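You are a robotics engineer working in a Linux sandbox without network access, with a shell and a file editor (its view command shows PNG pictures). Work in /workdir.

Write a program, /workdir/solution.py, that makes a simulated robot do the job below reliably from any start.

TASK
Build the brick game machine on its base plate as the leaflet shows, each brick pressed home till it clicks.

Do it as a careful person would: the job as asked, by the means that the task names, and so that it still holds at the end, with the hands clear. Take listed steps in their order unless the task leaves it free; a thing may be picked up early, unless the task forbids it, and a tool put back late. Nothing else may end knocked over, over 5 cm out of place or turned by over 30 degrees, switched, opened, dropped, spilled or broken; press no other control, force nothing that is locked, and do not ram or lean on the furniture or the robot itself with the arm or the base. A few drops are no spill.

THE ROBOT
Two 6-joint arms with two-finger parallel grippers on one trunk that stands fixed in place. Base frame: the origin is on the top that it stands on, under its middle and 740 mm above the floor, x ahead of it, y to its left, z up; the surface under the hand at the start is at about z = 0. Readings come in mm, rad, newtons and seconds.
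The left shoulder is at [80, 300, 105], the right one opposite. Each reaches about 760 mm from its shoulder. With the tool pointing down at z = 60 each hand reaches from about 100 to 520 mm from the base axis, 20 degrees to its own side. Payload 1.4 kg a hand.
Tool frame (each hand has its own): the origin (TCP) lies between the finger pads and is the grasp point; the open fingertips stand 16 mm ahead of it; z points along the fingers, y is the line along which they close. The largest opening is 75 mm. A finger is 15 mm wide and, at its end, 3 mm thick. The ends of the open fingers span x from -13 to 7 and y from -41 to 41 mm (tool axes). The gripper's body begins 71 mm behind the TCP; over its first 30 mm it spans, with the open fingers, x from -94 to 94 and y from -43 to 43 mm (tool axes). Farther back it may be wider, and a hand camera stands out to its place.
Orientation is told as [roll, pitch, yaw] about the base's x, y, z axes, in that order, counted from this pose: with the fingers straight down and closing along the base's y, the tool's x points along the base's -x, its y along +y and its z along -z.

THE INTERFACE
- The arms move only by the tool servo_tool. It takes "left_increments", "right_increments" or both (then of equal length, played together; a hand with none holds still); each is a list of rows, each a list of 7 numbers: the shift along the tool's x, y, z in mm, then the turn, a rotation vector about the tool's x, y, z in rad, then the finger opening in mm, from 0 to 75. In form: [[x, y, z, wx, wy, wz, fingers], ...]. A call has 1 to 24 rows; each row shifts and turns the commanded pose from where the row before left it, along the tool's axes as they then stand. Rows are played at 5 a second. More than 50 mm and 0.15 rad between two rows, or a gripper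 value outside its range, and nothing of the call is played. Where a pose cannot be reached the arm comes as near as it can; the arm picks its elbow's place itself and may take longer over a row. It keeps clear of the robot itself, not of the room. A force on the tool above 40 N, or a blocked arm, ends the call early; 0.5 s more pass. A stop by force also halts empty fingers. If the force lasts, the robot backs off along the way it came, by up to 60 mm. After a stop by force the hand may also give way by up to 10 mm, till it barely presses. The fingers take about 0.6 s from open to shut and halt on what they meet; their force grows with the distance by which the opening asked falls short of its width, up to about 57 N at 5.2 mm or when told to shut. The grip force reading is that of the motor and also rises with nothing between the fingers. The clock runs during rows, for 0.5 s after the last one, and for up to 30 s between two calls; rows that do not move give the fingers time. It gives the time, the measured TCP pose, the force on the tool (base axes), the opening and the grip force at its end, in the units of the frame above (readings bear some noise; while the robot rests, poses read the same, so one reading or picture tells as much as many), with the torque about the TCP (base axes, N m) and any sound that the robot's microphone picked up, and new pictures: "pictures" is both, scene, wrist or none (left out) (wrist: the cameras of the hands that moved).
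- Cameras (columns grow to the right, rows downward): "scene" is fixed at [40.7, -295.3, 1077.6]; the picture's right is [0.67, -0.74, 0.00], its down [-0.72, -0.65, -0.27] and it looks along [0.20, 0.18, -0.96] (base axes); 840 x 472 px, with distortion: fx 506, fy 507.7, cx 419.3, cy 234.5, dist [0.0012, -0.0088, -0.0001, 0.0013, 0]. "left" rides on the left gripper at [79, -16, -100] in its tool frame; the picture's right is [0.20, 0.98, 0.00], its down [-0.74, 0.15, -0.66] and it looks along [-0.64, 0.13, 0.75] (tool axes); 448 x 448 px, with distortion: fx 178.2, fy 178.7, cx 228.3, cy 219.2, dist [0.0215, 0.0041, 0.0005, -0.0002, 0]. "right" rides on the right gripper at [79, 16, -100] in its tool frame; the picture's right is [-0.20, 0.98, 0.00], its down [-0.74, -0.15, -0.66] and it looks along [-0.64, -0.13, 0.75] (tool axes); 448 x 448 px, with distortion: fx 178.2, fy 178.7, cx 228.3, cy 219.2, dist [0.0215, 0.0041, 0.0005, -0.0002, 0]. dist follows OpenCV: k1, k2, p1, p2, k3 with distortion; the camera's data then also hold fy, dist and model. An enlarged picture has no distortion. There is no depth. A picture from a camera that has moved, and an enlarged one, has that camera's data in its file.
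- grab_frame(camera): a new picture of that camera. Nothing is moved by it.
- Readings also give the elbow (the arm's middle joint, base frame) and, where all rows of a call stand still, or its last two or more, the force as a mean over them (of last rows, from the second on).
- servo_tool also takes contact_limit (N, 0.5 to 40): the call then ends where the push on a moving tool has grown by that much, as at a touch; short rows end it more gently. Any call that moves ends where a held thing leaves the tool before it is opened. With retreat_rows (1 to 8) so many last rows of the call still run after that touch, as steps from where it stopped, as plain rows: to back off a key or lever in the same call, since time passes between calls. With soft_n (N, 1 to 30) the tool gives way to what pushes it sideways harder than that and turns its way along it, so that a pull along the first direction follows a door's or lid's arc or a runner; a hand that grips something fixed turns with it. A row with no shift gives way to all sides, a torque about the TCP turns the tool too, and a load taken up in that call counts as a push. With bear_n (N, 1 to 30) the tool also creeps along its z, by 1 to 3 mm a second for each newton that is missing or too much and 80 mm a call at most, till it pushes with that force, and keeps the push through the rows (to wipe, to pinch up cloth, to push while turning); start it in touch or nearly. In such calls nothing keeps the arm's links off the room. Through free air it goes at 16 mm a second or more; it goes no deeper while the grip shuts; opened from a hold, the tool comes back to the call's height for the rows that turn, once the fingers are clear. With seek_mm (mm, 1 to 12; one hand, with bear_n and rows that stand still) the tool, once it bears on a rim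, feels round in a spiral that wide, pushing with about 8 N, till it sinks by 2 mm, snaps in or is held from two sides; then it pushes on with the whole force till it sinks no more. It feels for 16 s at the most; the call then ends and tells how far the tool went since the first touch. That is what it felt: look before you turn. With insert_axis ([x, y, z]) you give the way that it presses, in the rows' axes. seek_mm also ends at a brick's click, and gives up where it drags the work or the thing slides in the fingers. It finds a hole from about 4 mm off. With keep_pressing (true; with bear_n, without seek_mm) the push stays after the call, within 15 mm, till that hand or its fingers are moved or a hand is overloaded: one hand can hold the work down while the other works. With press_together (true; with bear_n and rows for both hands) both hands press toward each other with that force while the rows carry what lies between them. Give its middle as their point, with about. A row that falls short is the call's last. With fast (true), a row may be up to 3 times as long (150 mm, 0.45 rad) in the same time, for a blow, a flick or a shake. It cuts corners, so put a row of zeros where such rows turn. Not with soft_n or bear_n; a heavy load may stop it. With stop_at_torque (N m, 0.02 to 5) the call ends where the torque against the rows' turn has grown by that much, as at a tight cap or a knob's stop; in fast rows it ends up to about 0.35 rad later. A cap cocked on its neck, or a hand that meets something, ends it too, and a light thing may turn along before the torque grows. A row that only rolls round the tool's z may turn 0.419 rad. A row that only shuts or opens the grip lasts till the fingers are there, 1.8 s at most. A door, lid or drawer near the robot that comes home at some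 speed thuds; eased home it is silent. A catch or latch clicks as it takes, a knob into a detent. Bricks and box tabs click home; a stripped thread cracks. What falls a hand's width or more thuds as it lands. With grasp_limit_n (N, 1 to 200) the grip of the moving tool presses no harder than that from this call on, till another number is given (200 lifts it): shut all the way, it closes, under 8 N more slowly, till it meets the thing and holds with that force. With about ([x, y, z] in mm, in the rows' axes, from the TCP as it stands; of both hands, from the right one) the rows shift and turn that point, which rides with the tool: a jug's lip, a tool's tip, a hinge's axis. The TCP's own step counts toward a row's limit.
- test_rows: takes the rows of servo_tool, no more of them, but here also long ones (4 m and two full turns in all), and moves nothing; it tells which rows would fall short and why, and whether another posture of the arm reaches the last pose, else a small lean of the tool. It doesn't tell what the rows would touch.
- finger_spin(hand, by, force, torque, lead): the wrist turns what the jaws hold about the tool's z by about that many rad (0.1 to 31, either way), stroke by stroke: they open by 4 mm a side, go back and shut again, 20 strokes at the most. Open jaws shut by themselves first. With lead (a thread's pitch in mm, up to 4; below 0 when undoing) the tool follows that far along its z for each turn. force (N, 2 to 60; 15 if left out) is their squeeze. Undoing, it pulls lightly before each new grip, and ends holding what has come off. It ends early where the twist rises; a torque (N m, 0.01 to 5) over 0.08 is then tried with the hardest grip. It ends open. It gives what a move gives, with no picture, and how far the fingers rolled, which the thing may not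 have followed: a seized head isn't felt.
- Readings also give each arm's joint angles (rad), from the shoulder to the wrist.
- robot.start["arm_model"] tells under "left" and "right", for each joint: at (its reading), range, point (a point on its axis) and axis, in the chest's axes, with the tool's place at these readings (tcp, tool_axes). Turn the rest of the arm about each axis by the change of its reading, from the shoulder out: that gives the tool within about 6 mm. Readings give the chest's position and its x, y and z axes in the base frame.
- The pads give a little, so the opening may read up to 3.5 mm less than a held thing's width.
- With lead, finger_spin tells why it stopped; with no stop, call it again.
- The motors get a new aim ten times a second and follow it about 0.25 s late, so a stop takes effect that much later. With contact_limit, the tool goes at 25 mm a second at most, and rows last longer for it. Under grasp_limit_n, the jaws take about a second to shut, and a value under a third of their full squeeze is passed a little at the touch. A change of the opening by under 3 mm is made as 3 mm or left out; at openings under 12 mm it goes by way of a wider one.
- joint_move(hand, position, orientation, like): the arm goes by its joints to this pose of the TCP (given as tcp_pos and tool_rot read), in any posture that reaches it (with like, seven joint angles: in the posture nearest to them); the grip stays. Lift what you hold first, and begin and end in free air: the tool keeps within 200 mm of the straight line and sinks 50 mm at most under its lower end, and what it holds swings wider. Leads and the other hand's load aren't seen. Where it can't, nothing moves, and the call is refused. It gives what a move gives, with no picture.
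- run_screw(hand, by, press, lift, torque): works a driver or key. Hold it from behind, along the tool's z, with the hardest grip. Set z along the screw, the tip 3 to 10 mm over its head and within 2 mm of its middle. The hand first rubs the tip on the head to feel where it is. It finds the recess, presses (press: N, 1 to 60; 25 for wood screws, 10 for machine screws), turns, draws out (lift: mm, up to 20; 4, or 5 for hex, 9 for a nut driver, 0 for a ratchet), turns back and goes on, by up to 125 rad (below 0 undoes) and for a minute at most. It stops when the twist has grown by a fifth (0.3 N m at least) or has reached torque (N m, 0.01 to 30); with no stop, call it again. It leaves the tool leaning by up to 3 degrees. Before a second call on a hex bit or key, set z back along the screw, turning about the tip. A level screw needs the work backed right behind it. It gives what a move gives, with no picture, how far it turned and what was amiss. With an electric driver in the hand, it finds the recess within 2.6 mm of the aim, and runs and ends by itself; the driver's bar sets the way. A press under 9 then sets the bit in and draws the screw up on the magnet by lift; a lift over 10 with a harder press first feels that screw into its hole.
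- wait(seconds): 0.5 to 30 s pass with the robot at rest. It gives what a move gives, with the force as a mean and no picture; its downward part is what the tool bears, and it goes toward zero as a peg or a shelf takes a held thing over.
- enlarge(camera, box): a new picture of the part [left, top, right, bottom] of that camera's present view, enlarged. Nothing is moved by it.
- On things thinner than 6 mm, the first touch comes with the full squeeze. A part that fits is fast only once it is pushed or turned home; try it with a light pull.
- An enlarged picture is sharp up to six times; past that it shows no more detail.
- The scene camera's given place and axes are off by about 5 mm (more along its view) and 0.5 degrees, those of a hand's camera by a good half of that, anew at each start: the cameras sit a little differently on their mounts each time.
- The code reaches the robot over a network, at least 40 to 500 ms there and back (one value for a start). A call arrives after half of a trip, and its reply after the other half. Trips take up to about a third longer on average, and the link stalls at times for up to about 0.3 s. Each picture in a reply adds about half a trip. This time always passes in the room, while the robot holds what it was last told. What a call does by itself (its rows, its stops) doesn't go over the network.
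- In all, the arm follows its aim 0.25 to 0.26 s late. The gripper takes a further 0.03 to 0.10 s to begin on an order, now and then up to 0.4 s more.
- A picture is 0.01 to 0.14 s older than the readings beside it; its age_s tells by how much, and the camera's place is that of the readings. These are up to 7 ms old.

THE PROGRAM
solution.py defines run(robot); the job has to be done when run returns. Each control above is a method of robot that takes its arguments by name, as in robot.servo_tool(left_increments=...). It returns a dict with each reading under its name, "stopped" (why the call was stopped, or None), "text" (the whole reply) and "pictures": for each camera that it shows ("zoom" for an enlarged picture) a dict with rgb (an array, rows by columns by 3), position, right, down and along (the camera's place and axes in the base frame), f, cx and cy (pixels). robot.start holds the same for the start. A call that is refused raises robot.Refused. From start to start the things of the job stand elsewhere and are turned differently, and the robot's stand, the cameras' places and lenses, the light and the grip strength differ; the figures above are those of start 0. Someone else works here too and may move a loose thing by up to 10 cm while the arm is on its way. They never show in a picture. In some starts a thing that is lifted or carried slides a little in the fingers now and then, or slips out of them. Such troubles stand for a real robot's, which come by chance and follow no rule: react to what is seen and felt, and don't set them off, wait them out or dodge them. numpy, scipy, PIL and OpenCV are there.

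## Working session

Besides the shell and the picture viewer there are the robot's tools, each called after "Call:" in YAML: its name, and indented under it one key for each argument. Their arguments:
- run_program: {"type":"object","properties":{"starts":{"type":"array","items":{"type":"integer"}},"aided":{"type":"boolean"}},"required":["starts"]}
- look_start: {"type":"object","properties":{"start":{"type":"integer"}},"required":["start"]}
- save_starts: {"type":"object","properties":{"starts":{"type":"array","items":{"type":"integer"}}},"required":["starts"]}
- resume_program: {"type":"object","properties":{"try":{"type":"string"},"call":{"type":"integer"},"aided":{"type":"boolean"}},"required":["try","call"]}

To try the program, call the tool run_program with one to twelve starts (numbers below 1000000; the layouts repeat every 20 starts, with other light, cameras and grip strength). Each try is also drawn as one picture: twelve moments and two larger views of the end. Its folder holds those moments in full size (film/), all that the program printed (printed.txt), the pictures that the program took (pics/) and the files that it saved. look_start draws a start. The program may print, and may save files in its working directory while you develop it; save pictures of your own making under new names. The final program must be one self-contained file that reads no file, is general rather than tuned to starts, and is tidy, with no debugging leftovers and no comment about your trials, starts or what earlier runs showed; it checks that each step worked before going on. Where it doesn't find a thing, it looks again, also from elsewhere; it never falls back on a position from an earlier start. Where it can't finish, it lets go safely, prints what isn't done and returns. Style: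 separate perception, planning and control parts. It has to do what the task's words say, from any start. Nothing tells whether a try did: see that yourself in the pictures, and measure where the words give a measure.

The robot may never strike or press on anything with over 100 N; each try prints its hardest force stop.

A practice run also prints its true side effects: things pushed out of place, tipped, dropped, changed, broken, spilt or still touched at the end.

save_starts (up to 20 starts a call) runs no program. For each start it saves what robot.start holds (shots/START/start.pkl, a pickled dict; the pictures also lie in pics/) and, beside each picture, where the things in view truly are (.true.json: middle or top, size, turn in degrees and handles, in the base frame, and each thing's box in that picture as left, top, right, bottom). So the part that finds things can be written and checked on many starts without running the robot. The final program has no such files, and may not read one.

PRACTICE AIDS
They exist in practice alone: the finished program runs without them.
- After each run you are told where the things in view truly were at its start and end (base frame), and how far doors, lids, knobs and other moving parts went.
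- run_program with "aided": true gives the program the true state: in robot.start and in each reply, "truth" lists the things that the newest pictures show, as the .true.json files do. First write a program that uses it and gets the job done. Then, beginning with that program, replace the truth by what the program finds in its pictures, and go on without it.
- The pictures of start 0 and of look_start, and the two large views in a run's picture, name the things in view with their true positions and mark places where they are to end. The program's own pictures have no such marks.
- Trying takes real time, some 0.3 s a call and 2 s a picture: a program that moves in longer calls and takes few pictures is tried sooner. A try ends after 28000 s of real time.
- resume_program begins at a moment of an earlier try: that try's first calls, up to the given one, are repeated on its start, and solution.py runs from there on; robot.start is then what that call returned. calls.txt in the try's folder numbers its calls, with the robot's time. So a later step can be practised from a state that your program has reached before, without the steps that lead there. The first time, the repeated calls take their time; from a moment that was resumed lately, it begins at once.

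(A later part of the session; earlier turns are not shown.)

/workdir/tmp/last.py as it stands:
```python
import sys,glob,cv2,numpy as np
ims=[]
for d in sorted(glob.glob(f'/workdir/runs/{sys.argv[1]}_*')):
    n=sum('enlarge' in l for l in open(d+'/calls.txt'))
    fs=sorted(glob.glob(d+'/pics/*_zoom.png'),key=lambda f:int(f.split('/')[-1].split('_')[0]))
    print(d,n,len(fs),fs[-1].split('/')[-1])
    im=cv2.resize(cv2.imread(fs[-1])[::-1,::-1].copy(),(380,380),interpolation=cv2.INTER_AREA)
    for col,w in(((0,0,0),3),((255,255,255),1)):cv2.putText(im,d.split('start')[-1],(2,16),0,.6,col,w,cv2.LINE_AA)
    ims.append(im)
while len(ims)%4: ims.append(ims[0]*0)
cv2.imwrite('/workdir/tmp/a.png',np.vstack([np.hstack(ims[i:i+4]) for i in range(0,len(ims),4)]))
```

Call:
run_program:
  starts: [1405,1600,1601,1602,1603,1604,1605,1606,1607,1608,1612,1614]
  aided: false

```text
start 1405: the program ran to its end; ended at 1426 s after 1225 calls; force stops 0; side effects: none; picture: runs/073_start1405/film.png
truly, at the start (base frame, mm): grey base plate middle [318.0, 129.0, 14.0], turned -75.0 degrees; purple two-by-four brick middle [338.0, 477.0, 21.0], turned -67.0 degrees; purple two-by-four brick middle [346.0, 247.0, 21.0], turned -149.0 degrees; black two-by-two brick middle [490.0, 382.0, 16.0], turned 90.0 degrees; purple two-by-four brick middle [335.0, 378.0, 21.0], turned 37.0 degrees; purple one-by-two brick middle [90.0, -126.0, 12.0], turned -175.0 degrees; purple one-by-two brick middle [98.0, -48.0, 12.0], turned -1.0 degrees; purple two-by-four brick middle [454.0, 214.0, 21.0], turned -125.0 degrees; purple two-by-four brick middle [239.0, 484.0, 21.0], turned 179.0 degrees; purple one-by-four brick middle [241.0, -182.0, 21.0], turned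 -68.0 degrees; teal two-by-four sloped brick middle [343.0, -267.0, 21.0], turned -124.0 degrees; black two-by-four building plate middle [336.0, -65.0, 14.0], turned -88.0 degrees; red round brick middle [140.0, 156.0, 12.0], turned -12.0 degrees; teal two-by-four brick middle [312.0, -177.0, 21.0], turned -119.0 degrees; purple one-by-four brick middle [187.0, 130.0, 21.0], turned -105.0 degrees; yellow two-by-four brick middle [401.0, -161.0, 21.0], turned 159.0 degrees
truly, at the end (base frame, mm): grey base plate middle [327.0, 141.0, 14.0], turned -76.0 degrees; purple two-by-four brick middle [311.0, 137.0, 27.0], turned -76.0 degrees; purple two-by-four brick middle [323.0, 156.0, 66.0], turned -166.0 degrees; black two-by-two brick middle [311.0, 137.0, 46.0], turned 104.0 degrees; purple two-by-four brick middle [342.0, 145.0, 27.0], turned -76.0 degrees; purple one-by-two brick middle [305.0, 160.0, 46.0], turned 14.0 degrees; purple two-by-four brick middle [331.0, 125.0, 66.0], turned -166.0 degrees; purple two-by-four brick middle [342.0, 145.0, 46.0], turned 104.0 degrees; purple one-by-four brick middle [350.0, 146.0, 123.0], turned -76.0 degrees; teal two-by-four sloped brick middle [327.0, 141.0, 85.0], turned -166.0 degrees; black two-by-four building plate middle [296.0, 133.0, 78.0], turned -76.0 degrees; red round brick middle [282.0, 154.0, 91.0], turned -70.0 degrees; white one-by-two building plate middle [292.0, 115.0, 85.0], turned -76.0 degrees; teal two-by-four brick middle [342.0, 144.0, 104.0], turned -76.0 degrees; purple one-by-four brick middle [350.0, 146.0, 85.0], turned -76.0 degrees; yellow two-by-four brick middle [327.0, 141.0, 123.0], turned -76.0 degrees
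Step 2: the purple 2x4 brick is on
Step 2: the purple 2x4 brick is on
Step 3: the purple 2x4 brick is on
Step 3: the black 2x2 brick is on
Step 4: the purple 1x2 brick is on
Step 4: the purple 1x2 brick is on
Step 5: the purple 2x4 brick is on
Step 5: the purple 2x4 brick is on
Step 6: the purple 1x4 brick is on
Step 6: the teal sloped brick is on
Step 7: the black 2x4 plate is on
Step 8: the white 1x2 plate is on
Step 8: the red round brick is on
Step 9: the teal 2x4 brick is on
Step 10: the purple 1x4 brick is on
Step 10: the yellow 2x4 brick is on
Step 11: the purple 2x4 plate is on

start 1600: the program ran to its end; ended at 2571 s after 1488 calls; force stops 0; side effects: none; picture: runs/073_start1600/film.png
truly, at the start (base frame, mm): grey base plate middle [312.0, -235.0, 14.0], turned -80.0 degrees; purple two-by-four brick middle [379.0, 136.0, 21.0], turned 146.0 degrees; purple two-by-four brick middle [501.0, 166.0, 21.0], turned -173.0 degrees; black two-by-two brick middle [336.0, -119.0, 21.0], turned 75.0 degrees; purple two-by-four brick middle [506.0, 18.0, 21.0], turned 79.0 degrees; purple one-by-two brick middle [89.0, -455.0, 12.0], turned 110.0 degrees; purple one-by-two brick middle [200.0, -288.0, 8.0], turned -95.0 degrees; purple two-by-four brick middle [486.0, -87.0, 21.0], turned -148.0 degrees; purple two-by-four brick middle [216.0, 164.0, 17.0], turned -91.0 degrees; purple one-by-four brick middle [229.0, -538.0, 21.0], turned 55.0 degrees; teal two-by-four sloped brick middle [368.0, -458.0, 21.0], turned 128.0 degrees; black two-by-four building plate middle [387.0, -106.0, 14.0], turned -88.0 degrees; red round brick middle [211.0, 17.0, 8.0], turned 88.0 degrees; white one-by-two building plate middle [156.0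, -57.0, 5.0], turned -43.0 degrees; teal two-by-four brick middle [371.0, -546.0, 21.0], turned -122.0 degrees; purple one-by-four brick middle [261.0, -129.0, 21.0], turned 0.0 degrees
truly, at the end (base frame, mm): grey base plate middle [371.0, -214.0, 14.0], turned -80.0 degrees; purple two-by-four brick middle [355.0, -217.0, 27.0], turned 100.0 degrees; purple two-by-four brick middle [374.0, -230.0, 66.0], turned -170.0 degrees; black two-by-two brick middle [355.0, -217.0, 46.0], turned 10.0 degrees; purple two-by-four brick middle [368.0, -198.0, 66.0], turned -170.0 degrees; purple one-by-two brick middle [351.0, -193.0, 46.0], turned 10.0 degrees; purple one-by-two brick middle [360.0, -240.0, 46.0], turned 10.0 degrees; purple two-by-four brick middle [387.0, -211.0, 27.0], turned -80.0 degrees; purple two-by-four brick middle [387.0, -211.0, 46.0], turned -80.0 degrees; purple one-by-four brick middle [395.0, -209.0, 123.0], turned 100.0 degrees; teal two-by-four sloped brick middle [371.0, -214.0, 85.0], turned -170.0 degrees; black two-by-four building plate middle [339.0, -220.0, 78.0], turned -80.0 degrees; red round brick middle [327.0, -197.0, 91.0], turned 111.0 degrees; white one-by-two building plate middle [334.0, -237.0, 85.0], turned -80.0 degrees; teal two-by-four brick middle [387.0, -211.0, 104.0], turned -80.0 degrees; purple one-by-four brick middle [395.0, -210.0, 85.0], turned -80.0 degrees
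Setback: the base plate was moved while it was measured
Step 2: the purple 2x4 brick is on
Step 2: the purple 2x4 brick is on
Step 3: the purple 2x4 brick is on
Step 3: the black 2x2 brick is on
Step 4: the purple 1x2 brick is on
Step 4: the purple 1x2 brick is on
Step 5: the purple 2x4 brick is on
Step 5: the purple 2x4 brick is on
Step 6: the purple 1x4 brick is on
Step 6: the teal sloped brick is on
Step 7: the black 2x4 plate is on
Setback: a part of the model has come loose
Step 8: the white 1x2 plate is on
Step 8: the red round brick is on
Step 9: the teal 2x4 brick is on
Step 10: the purple 1x4 brick is on
Step 10: the yellow 2x4 brick is on
Step 11: the purple 2x4 plate is on

start 1601: the program ran to its end; ended at 1884 s after 1309 calls; force stops 0; side effects: none; picture: runs/073_start1601/film.png
truly, at the start (base frame, mm): grey base plate middle [390.0, -184.0, 14.0], turned 28.0 degrees; purple two-by-four brick middle [539.0, 45.0, 18.0], turned -5.0 degrees; purple two-by-four brick middle [334.0, 195.0, 12.0], turned 175.0 degrees; black two-by-two brick middle [385.0, -41.0, 21.0], turned -55.0 degrees; purple two-by-four brick middle [253.0, 147.0, 21.0], turned 60.0 degrees; purple one-by-two brick middle [273.0, -602.0, 21.0], turned -28.0 degrees; purple one-by-two brick middle [299.0, -346.0, 21.0], turned 157.0 degrees; purple two-by-four brick middle [492.0, -73.0, 21.0], turned -88.0 degrees; purple two-by-four brick middle [392.0, 82.0, 21.0], turned -73.0 degrees; purple one-by-four brick middle [102.0, -477.0, 12.0], turned -103.0 degrees; teal two-by-four sloped brick middle [369.0, -556.0, 21.0], turned -166.0 degrees; black two-by-four building plate middle [357.0, -430.0, 14.0], turned 54.0 degrees; white one-by-two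 building plate middle [162.0, 82.0, 5.0], turned -43.0 degrees; teal two-by-four brick middle [385.0, -291.0, 21.0], turned 172.0 degrees; purple one-by-four brick middle [222.0, -141.0, 20.0], turned 154.0 degrees; yellow two-by-four brick middle [433.0, -489.0, 21.0], turned 63.0 degrees
truly, at the end (base frame, mm): grey base plate middle [398.0, -122.0, 14.0], turned 31.0 degrees; purple two-by-four brick middle [406.0, -136.0, 66.0], turned -149.0 degrees; purple two-by-four brick middle [390.0, -108.0, 66.0], turned -149.0 degrees; black two-by-two brick middle [384.0, -130.0, 46.0], turned -149.0 degrees; purple one-by-two brick middle [397.0, -151.0, 46.0], turned -148.0 degrees; purple one-by-two brick middle [372.0, -110.0, 46.0], turned 31.0 degrees; purple two-by-four brick middle [384.0, -130.0, 27.0], turned -59.0 degrees; purple two-by-four brick middle [411.0, -114.0, 46.0], turned -59.0 degrees; purple one-by-four brick middle [419.0, -110.0, 123.0], turned -59.0 degrees; teal two-by-four sloped brick middle [398.0, -122.0, 85.0], turned -149.0 degrees; black two-by-four building plate middle [371.0, -139.0, 78.0], turned 121.0 degrees; red round brick middle [351.0, -122.0, 91.0], turned 178.0 degrees; white one-by-two building plate middle [372.0, -157.0, 85.0], turned -59.0 degrees; teal two-by-four brick middle [412.0, -114.0, 104.0], turned 121.0 degrees; yellow two-by-four brick middle [398.0, -122.0, 123.0], turned 121.0 degrees; purple two-by-four building plate middle [412.0, -114.0, 136.0], turned 121.0 degrees
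Setback: the base plate was moved while it was measured
Step 2: the purple 2x4 brick is on
Step 2: the purple 2x4 brick is on
Step 3: the purple 2x4 brick is on
Step 3: the black 2x2 brick is on
Step 4: the purple 1x2 brick is on
Step 4: the purple 1x2 brick is on
Step 5: the purple 2x4 brick is on
Step 5: the purple 2x4 brick is on
Step 6: the purple 1x4 brick is on
Step 6: the teal sloped brick is on
Step 7: the black 2x4 plate is on
Step 8: the white 1x2 plate is on
Step 8: the red round brick is on
Step 9: the teal 2x4 brick is on
Step 10: the purple 1x4 brick is on
Step 10: the yellow 2x4 brick is on
Step 11: the purple 2x4 plate is on

start 1602: the program ran to its end; ended at 1591 s after 1189 calls; force stops 0; side effects: none; picture: runs/073_start1602/film.png
truly, at the start (base frame, mm): grey base plate middle [340.0, -116.0, 14.0], turned -88.0 degrees; purple two-by-four brick middle [438.0, 128.0, 21.0], turned 87.0 degrees; purple two-by-four brick middle [443.0, 301.0, 18.0], turned 143.0 degrees; black two-by-two brick middle [330.0, -11.0, 21.0], turned 81.0 degrees; purple two-by-four brick middle [264.0, 306.0, 12.0], turned -3.0 degrees; purple one-by-two brick middle [303.0, -430.0, 21.0], turned -151.0 degrees; purple one-by-two brick middle [173.0, -194.0, 12.0], turned 88.0 degrees; purple two-by-four brick middle [457.0, -51.0, 21.0], turned -81.0 degrees; purple two-by-four brick middle [334.0, 63.0, 21.0], turned -70.0 degrees; teal two-by-four sloped brick middle [457.0, -388.0, 21.0], turned 108.0 degrees; black two-by-four building plate middle [396.0, -223.0, 14.0], turned -54.0 degrees; red round brick middle [100.0, 133.0, 12.0], turned -161.0 degrees; white one-by-two building plate middle [270.0, -219.0, 14.0],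 turned 167.0 degrees; teal two-by-four brick middle [340.0, -363.0, 21.0], turned 89.0 degrees; purple one-by-four brick middle [262.0, 21.0, 21.0], turned -29.0 degrees; yellow two-by-four brick middle [317.0, -500.0, 21.0], turned 134.0 degrees
truly, at the end (base frame, mm): grey base plate middle [343.0, -116.0, 14.0], turned -90.0 degrees; purple two-by-four brick middle [359.0, -116.0, 46.0], turned 91.0 degrees; purple two-by-four brick middle [343.0, -132.0, 66.0], turned 0.0 degrees; purple two-by-four brick middle [343.0, -100.0, 66.0], turned -180.0 degrees; purple one-by-two brick middle [327.0, -140.0, 46.0], turned 1.0 degrees; purple two-by-four brick middle [327.0, -116.0, 27.0], turned -90.0 degrees; purple two-by-four brick middle [359.0, -116.0, 27.0], turned -90.0 degrees; purple one-by-four brick middle [367.0, -115.0, 123.0], turned -90.0 degrees; teal two-by-four sloped brick middle [343.0, -116.0, 85.0], turned -179.0 degrees; black two-by-four building plate middle [311.0, -116.0, 78.0], turned -89.0 degrees; red round brick middle [303.0, -92.0, 91.0], turned 95.0 degrees; white one-by-two building plate middle [303.0, -132.0, 85.0], turned 91.0 degrees; teal two-by-four brick middle [359.0, -116.0, 104.0], turned -90.0 degrees; purple one-by-four brick middle [367.0, -115.0, 85.0], turned 90.0 degrees; yellow two-by-four brick middle [343.0, -116.0, 123.0], turned 90.0 degrees; purple two-by-four building plate middle [359.0, -115.0, 136.0], turned 90.0 degrees
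Step 2: the purple 2x4 brick is on
Step 2: the purple 2x4 brick is on
Step 3: the purple 2x4 brick is on
Setback: the black 2x2 brick does not lie as it was seen before
Step 3: the black 2x2 brick is on
Step 4: the purple 1x2 brick is on
Step 4: the purple 1x2 brick is on
Step 5: the purple 2x4 brick is on
Step 5: the purple 2x4 brick is on
Step 6: the purple 1x4 brick is on
Step 6: the teal sloped brick is on
Step 7: the black 2x4 plate is on
Step 8: the white 1x2 plate is on
Step 8: the red round brick is on
Step 9: the teal 2x4 brick is on
Step 10: the purple 1x4 brick is on
Step 10: the yellow 2x4 brick is on
Step 11: the purple 2x4 plate is on

start 1603: the program ran to its end; ended at 1407 s after 1133 calls; force stops 0; side effects: none; picture: runs/073_start1603/film.png
truly, at the start (base frame, mm): grey base plate middle [350.0, -5.0, 14.0], turned -88.0 degrees; purple two-by-four brick middle [339.0, 236.0, 21.0], turned 172.0 degrees; black two-by-two brick middle [289.0, 382.0, 21.0], turned 41.0 degrees; purple two-by-four brick middle [408.0, 120.0, 21.0], turned -87.0 degrees; purple one-by-two brick middle [263.0, -259.0, 21.0], turned -163.0 degrees; purple one-by-two brick middle [191.0, 2.0, 12.0], turned -19.0 degrees; purple two-by-four brick middle [462.0, 34.0, 21.0], turned -89.0 degrees; purple two-by-four brick middle [536.0, 321.0, 21.0], turned -127.0 degrees; purple one-by-four brick middle [252.0, -371.0, 21.0], turned -110.0 degrees; teal two-by-four sloped brick middle [478.0, -283.0, 21.0], turned 144.0 degrees; black two-by-four building plate middle [399.0, -180.0, 14.0], turned 173.0 degrees; red round brick middle [268.0, 81.0, 21.0], turned 113.0 degrees; white one-by-two building plate middle [228.0, 269.0, 11.0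], turned 159.0 degrees; teal two-by-four brick middle [396.0, -124.0, 21.0], turned 173.0 degrees; purple one-by-four brick middle [188.0, 148.0, 12.0], turned -109.0 degrees; yellow two-by-four brick middle [391.0, -352.0, 21.0], turned -13.0 degrees
truly, at the end (base frame, mm): grey base plate middle [355.0, -1.0, 14.0], turned -87.0 degrees; purple two-by-four brick middle [371.0, -1.0, 27.0], turned 93.0 degrees; purple two-by-four brick middle [356.0, -17.0, 66.0], turned -177.0 degrees; black two-by-two brick middle [339.0, -2.0, 46.0], turned 93.0 degrees; purple two-by-four brick middle [371.0, -1.0, 46.0], turned -87.0 degrees; purple two-by-four brick middle [355.0, 15.0, 66.0], turned 3.0 degrees; purple two-by-four brick middle [339.0, -2.0, 27.0], turned -87.0 degrees; purple one-by-four brick middle [380.0, 0.0, 123.0], turned 93.0 degrees; teal two-by-four sloped brick middle [355.0, -1.0, 85.0], turned -177.0 degrees; black two-by-four building plate middle [323.0, -3.0, 78.0], turned 93.0 degrees; red round brick middle [314.0, 21.0, 91.0], turned -176.0 degrees; white one-by-two building plate middle [316.0, -19.0, 85.0], turned 93.0 degrees; teal two-by-four brick middle [371.0, -1.0, 104.0], turned -87.0 degrees; purple one-by-four brick middle [379.0, 0.0, 85.0], turned -87.0 degrees; yellow two-by-four brick middle [356.0, -2.0, 123.0], turned -87.0 degrees; purple two-by-four building plate middle [372.0, -1.0, 136.0], turned -87.0 degrees
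Step 2: the purple 2x4 brick is on
Step 2: the purple 2x4 brick is on
Step 3: the purple 2x4 brick is on
Step 3: the black 2x2 brick is on
Step 4: the purple 1x2 brick is on
Step 4: the purple 1x2 brick is on
Step 5: the purple 2x4 brick is on
Step 5: the purple 2x4 brick is on
Step 6: the purple 1x4 brick is on
Step 6: the teal sloped brick is on
Step 7: the black 2x4 plate is on
Step 8: the white 1x2 plate is on
Step 8: the red round brick is on
Step 9: the teal 2x4 brick is on
Step 10: the purple 1x4 brick is on
Step 10: the yellow 2x4 brick is on
Step 11: the purple 2x4 plate is on

start 1604: the program ran to its end; ended at 1695 s after 1280 calls; force stops 0; side effects: none; picture: runs/073_start1604/film.png
truly, at the start (base frame, mm): grey base plate middle [381.0, -220.0, 14.0], turned -79.0 degrees; purple two-by-four brick middle [344.0, 196.0, 17.0], turned -180.0 degrees; purple two-by-four brick middle [508.0, 108.0, 21.0], turned -21.0 degrees; black two-by-two brick middle [340.0, 131.0, 21.0], turned 77.0 degrees; purple two-by-four brick middle [457.0, 201.0, 18.0], turned 73.0 degrees; purple one-by-two brick middle [94.0, -429.0, 12.0], turned 9.0 degrees; purple one-by-two brick middle [135.0, -310.0, 12.0], turned 59.0 degrees; purple two-by-four brick middle [489.0, -247.0, 21.0], turned -84.0 degrees; purple two-by-four brick middle [363.0, -84.0, 21.0], turned 48.0 degrees; purple one-by-four brick middle [151.0, -543.0, 12.0], turned 91.0 degrees; teal two-by-four sloped brick middle [418.0, -545.0, 21.0], turned -175.0 degrees; black two-by-four building plate middle [383.0, -462.0, 14.0], turned 125.0 degrees; red round brick middle [113.0, -54.0, 12.0], turned 41.0 degrees; white one-by-two building plate middle [154.0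, -9.0, 5.0], turned -173.0 degrees; teal two-by-four brick middle [359.0, -343.0, 21.0], turned 89.0 degrees; purple one-by-four brick middle [270.0, -56.0, 21.0], turned -108.0 degrees
truly, at the end (base frame, mm): grey base plate middle [394.0, -208.0, 14.0], turned -78.0 degrees; purple two-by-four brick middle [410.0, -205.0, 46.0], turned -78.0 degrees; purple two-by-four brick middle [398.0, -224.0, 66.0], turned 12.0 degrees; black two-by-two brick middle [379.0, -211.0, 46.0], turned 12.0 degrees; purple two-by-four brick middle [391.0, -192.0, 66.0], turned -168.0 degrees; purple one-by-two brick middle [384.0, -235.0, 46.0], turned 12.0 degrees; purple two-by-four brick middle [379.0, -211.0, 27.0], turned -78.0 degrees; teal two-by-four sloped brick middle [395.0, -208.0, 85.0], turned -168.0 degrees; black two-by-four building plate middle [363.0, -214.0, 78.0], turned 102.0 degrees; red round brick middle [350.0, -193.0, 91.0], turned -85.0 degrees; white one-by-two building plate middle [359.0, -232.0, 85.0], turned 102.0 degrees; teal two-by-four brick middle [410.0, -205.0, 104.0], turned 102.0 degrees; yellow two-by-four brick middle [395.0, -208.0, 123.0], turned 102.0 degrees; purple two-by-four building plate middle [410.0, -205.0, 136.0], turned 102.0 degrees; beige project board middle [376.0, -215.0, 5.0], turned -90.0 degrees
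Step 2: the purple 2x4 brick is on
Step 2: the purple 2x4 brick is on
Step 3: the purple 2x4 brick is on
Step 3: the black 2x2 brick is on
Step 4: the purple 1x2 brick is on
Step 4: the purple 1x2 brick is on
Step 5: the purple 2x4 brick is on
Step 5: the purple 2x4 brick is on
Step 6: the purple 1x4 brick is on
Step 6: the teal sloped brick is on
Step 7: the black 2x4 plate is on
Step 8: the white 1x2 plate is on
Step 8: the red round brick is on
Step 9: the teal 2x4 brick is on
Step 10: the purple 1x4 brick is on
Step 10: the yellow 2x4 brick is on
Step 11: the purple 2x4 plate is on

start 1605: the program ran to its end; ended at 1534 s after 1269 calls; force stops 0; side effects: none; picture: runs/073_start1605/film.png
truly, at the start (base frame, mm): grey base plate middle [318.0, 129.0, 14.0], turned -75.0 degrees; purple two-by-four brick middle [338.0, 477.0, 21.0], turned -67.0 degrees; purple two-by-four brick middle [346.0, 247.0, 21.0], turned -149.0 degrees; black two-by-two brick middle [490.0, 382.0, 16.0], turned 90.0 degrees; purple two-by-four brick middle [335.0, 378.0, 21.0], turned 37.0 degrees; purple one-by-two brick middle [90.0, -126.0, 12.0], turned -175.0 degrees; purple one-by-two brick middle [98.0, -48.0, 12.0], turned -1.0 degrees; purple two-by-four brick middle [454.0, 214.0, 21.0], turned -125.0 degrees; purple two-by-four brick middle [239.0, 484.0, 21.0], turned 179.0 degrees; purple one-by-four brick middle [241.0, -182.0, 21.0], turned -68.0 degrees; teal two-by-four sloped brick middle [343.0, -267.0, 21.0], turned -124.0 degrees; black two-by-four building plate middle [336.0, -65.0, 14.0], turned -88.0 degrees; red round brick middle [140.0, 156.0, 12.0], turned -12.0 degrees; teal two-by-four brick middle [312.0, -177.0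, 21.0], turned -119.0 degrees; purple one-by-four brick middle [187.0, 130.0, 21.0], turned -105.0 degrees; yellow two-by-four brick middle [401.0, -161.0, 21.0], turned 159.0 degrees
truly, at the end (base frame, mm): grey base plate middle [330.0, 139.0, 14.0], turned -77.0 degrees; purple two-by-four brick middle [345.0, 143.0, 46.0], turned 103.0 degrees; purple two-by-four brick middle [345.0, 143.0, 27.0], turned 103.0 degrees; black two-by-two brick middle [314.0, 135.0, 46.0], turned 104.0 degrees; purple two-by-four brick middle [326.0, 155.0, 66.0], turned 13.0 degrees; purple one-by-two brick middle [309.0, 159.0, 46.0], turned 13.0 degrees; purple two-by-four brick middle [334.0, 123.0, 66.0], turned -166.0 degrees; purple two-by-four brick middle [314.0, 135.0, 27.0], turned 103.0 degrees; purple one-by-four brick middle [353.0, 145.0, 123.0], turned -76.0 degrees; teal two-by-four sloped brick middle [330.0, 139.0, 85.0], turned -166.0 degrees; black two-by-four building plate middle [299.0, 132.0, 78.0], turned -77.0 degrees; red round brick middle [285.0, 153.0, 91.0], turned -68.0 degrees; white one-by-two building plate middle [295.0, 114.0, 85.0], turned -77.0 degrees; teal two-by-four brick middle [345.0, 143.0, 104.0], turned -76.0 degrees; purple one-by-four brick middle [353.0, 145.0, 85.0], turned -76.0 degrees; yellow two-by-four brick middle [330.0, 139.0, 123.0], turned -76.0 degrees
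Step 2: the purple 2x4 brick is on
Step 2: the purple 2x4 brick is on
Step 3: the purple 2x4 brick is on
Step 3: the black 2x2 brick is on
Step 4: the purple 1x2 brick is on
Step 4: the purple 1x2 brick is on
Step 5: the purple 2x4 brick is on
Step 5: the purple 2x4 brick is on
Step 6: the purple 1x4 brick is on
Step 6: the teal sloped brick is on
Step 7: the black 2x4 plate is on
Step 8: the white 1x2 plate is on
Step 8: the red round brick is on
Step 9: the teal 2x4 brick is on
Step 10: the purple 1x4 brick is on
Step 10: the yellow 2x4 brick is on
Step 11: the purple 2x4 plate is on

start 1606: the program ran to its end; ended at 2401 s after 1695 calls; force stops 0; side effects: none; picture: runs/073_start1606/film.png
truly, at the start (base frame, mm): grey base plate middle [271.0, -157.0, 14.0], turned -178.0 degrees; purple two-by-four brick middle [481.0, 171.0, 19.0], turned -112.0 degrees; purple two-by-four brick middle [341.0, 217.0, 21.0], turned -137.0 degrees; black two-by-two brick middle [292.0, -36.0, 21.0], turned -127.0 degrees; purple two-by-four brick middle [392.0, 293.0, 17.0], turned 1.0 degrees; purple one-by-two brick middle [137.0, -86.0, 12.0], turned -26.0 degrees; purple two-by-four brick middle [403.0, -129.0, 21.0], turned 18.0 degrees; purple two-by-four brick middle [272.0, 98.0, 21.0], turned 92.0 degrees; teal two-by-four sloped brick middle [286.0, -373.0, 21.0], turned 27.0 degrees; black two-by-four building plate middle [345.0, -301.0, 14.0], turned -169.0 degrees; red round brick middle [161.0, -235.0, 8.0], turned -92.0 degrees; white one-by-two building plate middle [196.0, 225.0, 14.0], turned 168.0 degrees; teal two-by-four brick middle [271.0, -271.0, 21.0], turned 93.0 degrees; purple one-by-four brick middle [81.0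, 146.0, 12.0], turned -159.0 degrees; yellow two-by-four brick middle [370.0, -373.0, 21.0], turned 47.0 degrees; purple two-by-four building plate middle [375.0, 122.0, 14.0], turned -90.0 degrees
truly, at the end (base frame, mm): grey base plate middle [273.0, -156.0, 14.0], turned 180.0 degrees; purple two-by-four brick middle [273.0, -172.0, 66.0], turned 180.0 degrees; purple two-by-four brick middle [289.0, -157.0, 46.0], turned 90.0 degrees; purple two-by-four brick middle [274.0, -140.0, 66.0], turned 180.0 degrees; purple one-by-two brick middle [258.0, -132.0, 46.0], turned 0.0 degrees; purple two-by-four brick middle [289.0, -157.0, 27.0], turned 90.0 degrees; purple two-by-four brick middle [257.0, -156.0, 27.0], turned 90.0 degrees; purple one-by-four brick middle [297.0, -157.0, 85.0], turned -90.0 degrees; teal two-by-four sloped brick middle [273.0, -156.0, 85.0], turned 180.0 degrees; black two-by-four building plate middle [241.0, -156.0, 78.0], turned -90.0 degrees; red round brick middle [233.0, -132.0, 91.0], turned -32.0 degrees; white one-by-two building plate middle [233.0, -172.0, 85.0], turned 90.0 degrees; teal two-by-four brick middle [290.0, -156.0, 104.0], turned -90.0 degrees; purple one-by-four brick middle [298.0, -157.0, 123.0], turned -90.0 degrees; yellow two-by-four brick middle [274.0, -156.0, 123.0], turned 90.0 degrees; purple two-by-four building plate middle [290.0, -156.0, 136.0], turned -90.0 degrees
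Step 2: the purple 2x4 brick is on
Step 2: the purple 2x4 brick is on
Step 3: the purple 2x4 brick is on
Step 3: the black 2x2 brick is on
Step 4: the purple 1x2 brick is on
Step 4: the purple 1x2 brick is on
Step 5: the purple 2x4 brick is on
Step 5: the purple 2x4 brick is on
Step 6: the purple 1x4 brick is on
Step 6: the teal sloped brick is on
Step 7: the black 2x4 plate is on
Setback: a part of the model has come loose
Step 8: the white 1x2 plate is on
Step 8: the red round brick is on
Step 9: the teal 2x4 brick is on
Setback: the purple 1x4 brick does not lie as it was seen before
Step 10: the purple 1x4 brick is on
Step 10: the yellow 2x4 brick is on
Step 11: the purple 2x4 plate is on

start 1607: the program ran to its end; ended at 1722 s after 1175 calls; force stops 0; side effects: none; picture: runs/073_start1607/film.png
truly, at the start (base frame, mm): grey base plate middle [383.0, 57.0, 14.0], turned -72.0 degrees; purple two-by-four brick middle [446.0, 385.0, 21.0], turned 73.0 degrees; purple two-by-four brick middle [336.0, 501.0, 16.0], turned 178.0 degrees; black two-by-two brick middle [375.0, 184.0, 21.0], turned 111.0 degrees; purple two-by-four brick middle [482.0, 464.0, 21.0], turned 151.0 degrees; purple one-by-two brick middle [258.0, -248.0, 21.0], turned 93.0 degrees; purple one-by-two brick middle [132.0, 6.0, 12.0], turned -158.0 degrees; purple two-by-four brick middle [474.0, 280.0, 21.0], turned 66.0 degrees; purple two-by-four brick middle [351.0, 297.0, 21.0], turned -132.0 degrees; purple one-by-four brick middle [111.0, -152.0, 12.0], turned -98.0 degrees; teal two-by-four sloped brick middle [445.0, -173.0, 21.0], turned -172.0 degrees; black two-by-four building plate middle [378.0, -66.0, 14.0], turned -89.0 degrees; red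 round brick middle [227.0, 112.0, 21.0], turned 77.0 degrees; white one-by-two building plate middle [245.0, 34.0, 14.0], turned -85.0 degrees; teal two-by-four brick middle [314.0, -65.0, 21.0], turned 92.0 degrees; purple one-by-four brick middle [233.0, 160.0, 21.0], turned 166.0 degrees
truly, at the end (base frame, mm): grey base plate middle [381.0, 63.0, 14.0], turned -70.0 degrees; purple two-by-four brick middle [366.0, 58.0, 27.0], turned 110.0 degrees; purple two-by-four brick middle [387.0, 48.0, 66.0], turned 20.0 degrees; black two-by-two brick middle [366.0, 58.0, 46.0], turned -160.0 degrees; purple two-by-four brick middle [396.0, 69.0, 46.0], turned 110.0 degrees; purple one-by-two brick middle [358.0, 80.0, 46.0], turned -160.0 degrees; purple two-by-four brick middle [376.0, 78.0, 66.0], turned 20.0 degrees; purple two-by-four brick middle [396.0, 69.0, 27.0], turned 110.0 degrees; purple one-by-four brick middle [404.0, 71.0, 123.0], turned -70.0 degrees; teal two-by-four sloped brick middle [381.0, 63.0, 85.0], turned -160.0 degrees; black two-by-four building plate middle [351.0, 52.0, 78.0], turned -70.0 degrees; red round brick middle [335.0, 72.0, 91.0], turned -118.0 degrees; white one-by-two building plate middle [349.0, 34.0, 85.0], turned -70.0 degrees; teal two-by-four brick middle [396.0, 69.0, 104.0], turned 110.0 degrees; purple one-by-four brick middle [404.0, 71.0, 85.0], turned 110.0 degrees; yellow two-by-four brick middle [381.0, 63.0, 123.0], turned 110.0 degrees
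Step 2: the purple 2x4 brick is on
Step 2: the purple 2x4 brick is on
Step 3: the purple 2x4 brick is on
Step 3: the black 2x2 brick is on
Step 4: the purple 1x2 brick is on
Step 4: the purple 1x2 brick is on
Step 5: the purple 2x4 brick is on
Step 5: the purple 2x4 brick is on
Step 6: the purple 1x4 brick is on
Step 6: the teal sloped brick is on
Step 7: the black 2x4 plate is on
Step 8: the white 1x2 plate is on
Step 8: the red round brick is on
Step 9: the teal 2x4 brick is on
Step 10: the purple 1x4 brick is on
Step 10: the yellow 2x4 brick is on
Step 11: the purple 2x4 plate is on

start 1608: the program ran to its end; ended at 1953 s after 1488 calls; force stops 0; side effects: none; picture: runs/073_start1608/film.png
truly, at the start (base frame, mm): grey base plate middle [319.0, -134.0, 14.0], turned -124.0 degrees; purple two-by-four brick middle [472.0, 128.0, 21.0], turned 3.0 degrees; purple two-by-four brick middle [321.0, 280.0, 21.0], turned 137.0 degrees; black two-by-two brick middle [324.0, 108.0, 21.0], turned 136.0 degrees; purple two-by-four brick middle [388.0, 52.0, 21.0], turned -176.0 degrees; purple one-by-two brick middle [177.0, -350.0, 12.0], turned -33.0 degrees; purple one-by-two brick middle [250.0, -280.0, 21.0], turned -78.0 degrees; purple two-by-four brick middle [443.0, -38.0, 21.0], turned -151.0 degrees; purple two-by-four brick middle [213.0, 286.0, 16.0], turned 83.0 degrees; teal two-by-four sloped brick middle [314.0, -345.0, 21.0], turned 173.0 degrees; black two-by-four building plate middle [380.0, -431.0, 14.0], turned 173.0 degrees; red round brick middle [211.0, -101.0, 12.0], turned -55.0 degrees; white one-by-two building plate middle [187.0, -256.0, 5.0], turned -3.0 degrees; teal two-by-four brick middle [321.0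, -266.0, 21.0], turned 93.0 degrees; purple one-by-four brick middle [216.0, 213.0, 19.0], turned 41.0 degrees; yellow two-by-four brick middle [471.0, -402.0, 21.0], turned -114.0 degrees
truly, at the end (base frame, mm): grey base plate middle [324.0, -134.0, 14.0], turned -124.0 degrees; purple two-by-four brick middle [337.0, -143.0, 46.0], turned 56.0 degrees; purple two-by-four brick middle [333.0, -121.0, 66.0], turned 146.0 degrees; black two-by-two brick middle [310.0, -125.0, 46.0], turned 56.0 degrees; purple two-by-four brick middle [310.0, -125.0, 27.0], turned 56.0 degrees; purple two-by-four brick middle [337.0, -143.0, 27.0], turned -124.0 degrees; purple two-by-four brick middle [315.0, -148.0, 66.0], turned -34.0 degrees; purple one-by-four brick middle [344.0, -148.0, 85.0], turned -124.0 degrees; teal two-by-four sloped brick middle [324.0, -134.0, 85.0], turned 146.0 degrees; black two-by-four building plate middle [297.0, -116.0, 78.0], turned -124.0 degrees; red round brick middle [304.0, -92.0, 91.0], turned 64.0 degrees; white one-by-two building plate middle [282.0, -125.0, 85.0], turned -124.0 degrees; teal two-by-four brick middle [337.0, -143.0, 104.0], turned -124.0 degrees; purple one-by-four brick middle [344.0, -148.0, 123.0], turned -124.0 degrees; yellow two-by-four brick middle [324.0, -134.0, 123.0], turned -124.0 degrees; purple two-by-four building plate middle [337.0, -143.0, 136.0], turned 56.0 degrees
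Step 2: the purple 2x4 brick is on
Step 2: the purple 2x4 brick is on
Step 3: the purple 2x4 brick is on
Step 3: the black 2x2 brick is on
Step 4: the purple 1x2 brick is on
Step 4: the purple 1x2 brick is on
Step 5: the purple 2x4 brick is on
Step 5: the purple 2x4 brick is on
Step 6: the purple 1x4 brick is on
Step 6: the teal sloped brick is on
Step 7: the black 2x4 plate is on
Step 8: the white 1x2 plate is on
Step 8: the red round brick is on
Step 9: the teal 2x4 brick is on
Step 10: the purple 1x4 brick is on
Step 10: the yellow 2x4 brick is on
Step 11: the purple 2x4 plate is on

start 1612: the program ran to its end; ended at 2089 s after 1526 calls; force stops 0; side effects: none; picture: runs/073_start1612/film.png
truly, at the start (base frame, mm): grey base plate middle [336.0, -84.0, 14.0], turned 91.0 degrees; purple two-by-four brick middle [383.0, 24.0, 21.0], turned -68.0 degrees; purple two-by-four brick middle [371.0, 117.0, 21.0], turned 85.0 degrees; black two-by-two brick middle [385.0, -165.0, 21.0], turned -162.0 degrees; purple two-by-four brick middle [459.0, 239.0, 21.0], turned -48.0 degrees; purple one-by-two brick middle [243.0, -485.0, 21.0], turned -126.0 degrees; purple one-by-two brick middle [232.0, -82.0, 21.0], turned 88.0 degrees; purple two-by-four brick middle [458.0, -121.0, 21.0], turned -173.0 degrees; purple two-by-four brick middle [322.0, 104.0, 21.0], turned 92.0 degrees; purple one-by-four brick middle [146.0, -349.0, 12.0], turned -105.0 degrees; teal two-by-four sloped brick middle [396.0, -444.0, 21.0], turned 95.0 degrees; black two-by-four building plate middle [472.0, -405.0, 14.0], turned -63.0 degrees; red round brick middle [144.0, 189.0, 12.0], turned 52.0 degrees; white one-by-two building plate middle [237.0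, -131.0, 14.0], turned -157.0 degrees; teal two-by-four brick middle [321.0, -266.0, 21.0], turned 93.0 degrees; purple one-by-four brick middle [124.0, 78.0, 12.0], turned 135.0 degrees
truly, at the end (base frame, mm): grey base plate middle [346.0, -80.0, 14.0], turned 89.0 degrees; purple two-by-four brick middle [330.0, -80.0, 27.0], turned -91.0 degrees; purple two-by-four brick middle [347.0, -64.0, 66.0], turned 179.0 degrees; black two-by-two brick middle [330.0, -80.0, 46.0], turned 179.0 degrees; purple two-by-four brick middle [362.0, -80.0, 46.0], turned -91.0 degrees; purple one-by-two brick middle [330.0, -104.0, 46.0], turned -1.0 degrees; purple one-by-two brick middle [331.0, -56.0, 46.0], turned -1.0 degrees; purple two-by-four brick middle [362.0, -80.0, 27.0], turned -91.0 degrees; purple two-by-four brick middle [346.0, -96.0, 66.0], turned 179.0 degrees; purple one-by-four brick middle [370.0, -80.0, 123.0], turned -91.0 degrees; teal two-by-four sloped brick middle [346.0, -80.0, 85.0], turned 179.0 degrees; black two-by-four building plate middle [314.0, -80.0, 78.0], turned -91.0 degrees; red round brick middle [307.0, -55.0, 91.0], turned -101.0 degrees; white one-by-two building plate middle [306.0, -95.0, 85.0], turned 89.0 degrees; teal two-by-four brick middle [362.0, -80.0, 104.0], turned -91.0 degrees; purple one-by-four brick middle [370.0, -80.0, 85.0], turned 89.0 degrees
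Step 2: the purple 2x4 brick is on
Step 2: the purple 2x4 brick is on
Step 3: the purple 2x4 brick is on
Step 3: the black 2x2 brick is on
Step 4: the purple 1x2 brick is on
Step 4: the purple 1x2 brick is on
Step 5: the purple 2x4 brick is on
Step 5: the purple 2x4 brick is on
Step 6: the purple 1x4 brick is on
Step 6: the teal sloped brick is on
Step 7: the black 2x4 plate is on
Step 8: the white 1x2 plate is on
Step 8: the red round brick is on
Step 9: the teal 2x4 brick is on
Step 10: the purple 1x4 brick is on
Step 10: the yellow 2x4 brick is on
Step 11: the purple 2x4 plate is on

start 1614: the program ran to its end; ended at 2159 s after 1350 calls; force stops 0; side effects: none; picture: runs/073_start1614/film.png
truly, at the start (base frame, mm): grey base plate middle [382.0, -222.0, 14.0], turned -18.0 degrees; purple two-by-four brick middle [320.0, 88.0, 21.0], turned 54.0 degrees; purple two-by-four brick middle [382.0, -112.0, 21.0], turned 82.0 degrees; black two-by-two brick middle [395.0, 35.0, 21.0], turned -146.0 degrees; purple two-by-four brick middle [473.0, 82.0, 21.0], turned 143.0 degrees; purple one-by-two brick middle [192.0, -554.0, 12.0], turned 143.0 degrees; purple one-by-two brick middle [218.0, -268.0, 8.0], turned 104.0 degrees; purple two-by-four brick middle [484.0, -18.0, 21.0], turned 118.0 degrees; purple two-by-four brick middle [326.0, -7.0, 21.0], turned 93.0 degrees; purple one-by-four brick middle [99.0, -515.0, 12.0], turned -52.0 degrees; teal two-by-four sloped brick middle [447.0, -551.0, 21.0], turned 9.0 degrees; black two-by-four building plate middle [479.0, -465.0, 14.0], turned 163.0 degrees; red round brick middle [258.0, -155.0, 21.0], turned -152.0 degrees; white one-by-two building plate middle [150.0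, -291.0, 5.0], turned 11.0 degrees; teal two-by-four brick middle [395.0, -313.0, 21.0], turned 3.0 degrees; purple one-by-four brick middle [205.0, -24.0, 8.0], turned 84.0 degrees
truly, at the end (base frame, mm): grey base plate middle [382.0, -224.0, 14.0], turned -18.0 degrees; purple two-by-four brick middle [398.0, -229.0, 46.0], turned 72.0 degrees; purple two-by-four brick middle [367.0, -219.0, 27.0], turned 72.0 degrees; black two-by-two brick middle [367.0, -219.0, 46.0], turned 162.0 degrees; purple two-by-four brick middle [377.0, -239.0, 66.0], turned 162.0 degrees; purple one-by-two brick middle [375.0, -196.0, 46.0], turned -18.0 degrees; purple one-by-two brick middle [360.0, -241.0, 46.0], turned -18.0 degrees; purple two-by-four brick middle [387.0, -208.0, 66.0], turned 162.0 degrees; purple two-by-four brick middle [398.0, -229.0, 27.0], turned 72.0 degrees; purple one-by-four brick middle [405.0, -231.0, 85.0], turned 72.0 degrees; teal two-by-four sloped brick middle [382.0, -224.0, 85.0], turned 162.0 degrees; black two-by-four building plate middle [352.0, -214.0, 78.0], turned -108.0 degrees; red round brick middle [352.0, -188.0, 91.0], turned -152.0 degrees; white one-by-two building plate middle [340.0, -226.0, 85.0], turned -108.0 degrees; teal two-by-four brick middle [398.0, -229.0, 104.0], turned 72.0 degrees; purple one-by-four brick middle [405.0, -231.0, 123.0], turned -108.0 degrees
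Step 2: the purple 2x4 brick is on
Step 2: the purple 2x4 brick is on
Step 3: the purple 2x4 brick is on
Step 3: the black 2x2 brick is on
Step 4: the purple 1x2 brick is on
Step 4: the purple 1x2 brick is on
Step 5: the purple 2x4 brick is on
Step 5: the purple 2x4 brick is on
Step 6: the purple 1x4 brick is on
Step 6: the teal sloped brick is on
Step 7: the black 2x4 plate is on
Step 8: the white 1x2 plate is on
Step 8: the red round brick is on
Step 9: the teal 2x4 brick is on
Step 10: the purple 1x4 brick is on
Step 10: the yellow 2x4 brick is on
Step 11: the purple 2x4 plate is on
```

```bash
cd /workdir && cmp solution.py tmp/final_073.py && cmp solution.py runs/073_start1614/solution.py && echo same; python3 tmp/last.py 073
```

```text
same
/workdir/runs/073_start1405 320 320 1283_zoom.png
/workdir/runs/073_start1600 387 387 1555_zoom.png
/workdir/runs/073_start1601 347 347 1372_zoom.png
/workdir/runs/073_start1602 311 311 1248_zoom.png
/workdir/runs/073_start1603 298 298 1190_zoom.png
/workdir/runs/073_start1604 330 330 1342_zoom.png
/workdir/runs/073_start1605 327 327 1327_zoom.png
/workdir/runs/073_start1606 390 390 1763_zoom.png
/workdir/runs/073_start1607 304 304 1237_zoom.png
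/workdir/runs/073_start1608 346 346 1551_zoom.png
/workdir/runs/073_start1612 365 365 1592_zoom.png
/workdir/runs/073_start1614 348 348 1413_zoom.png
```

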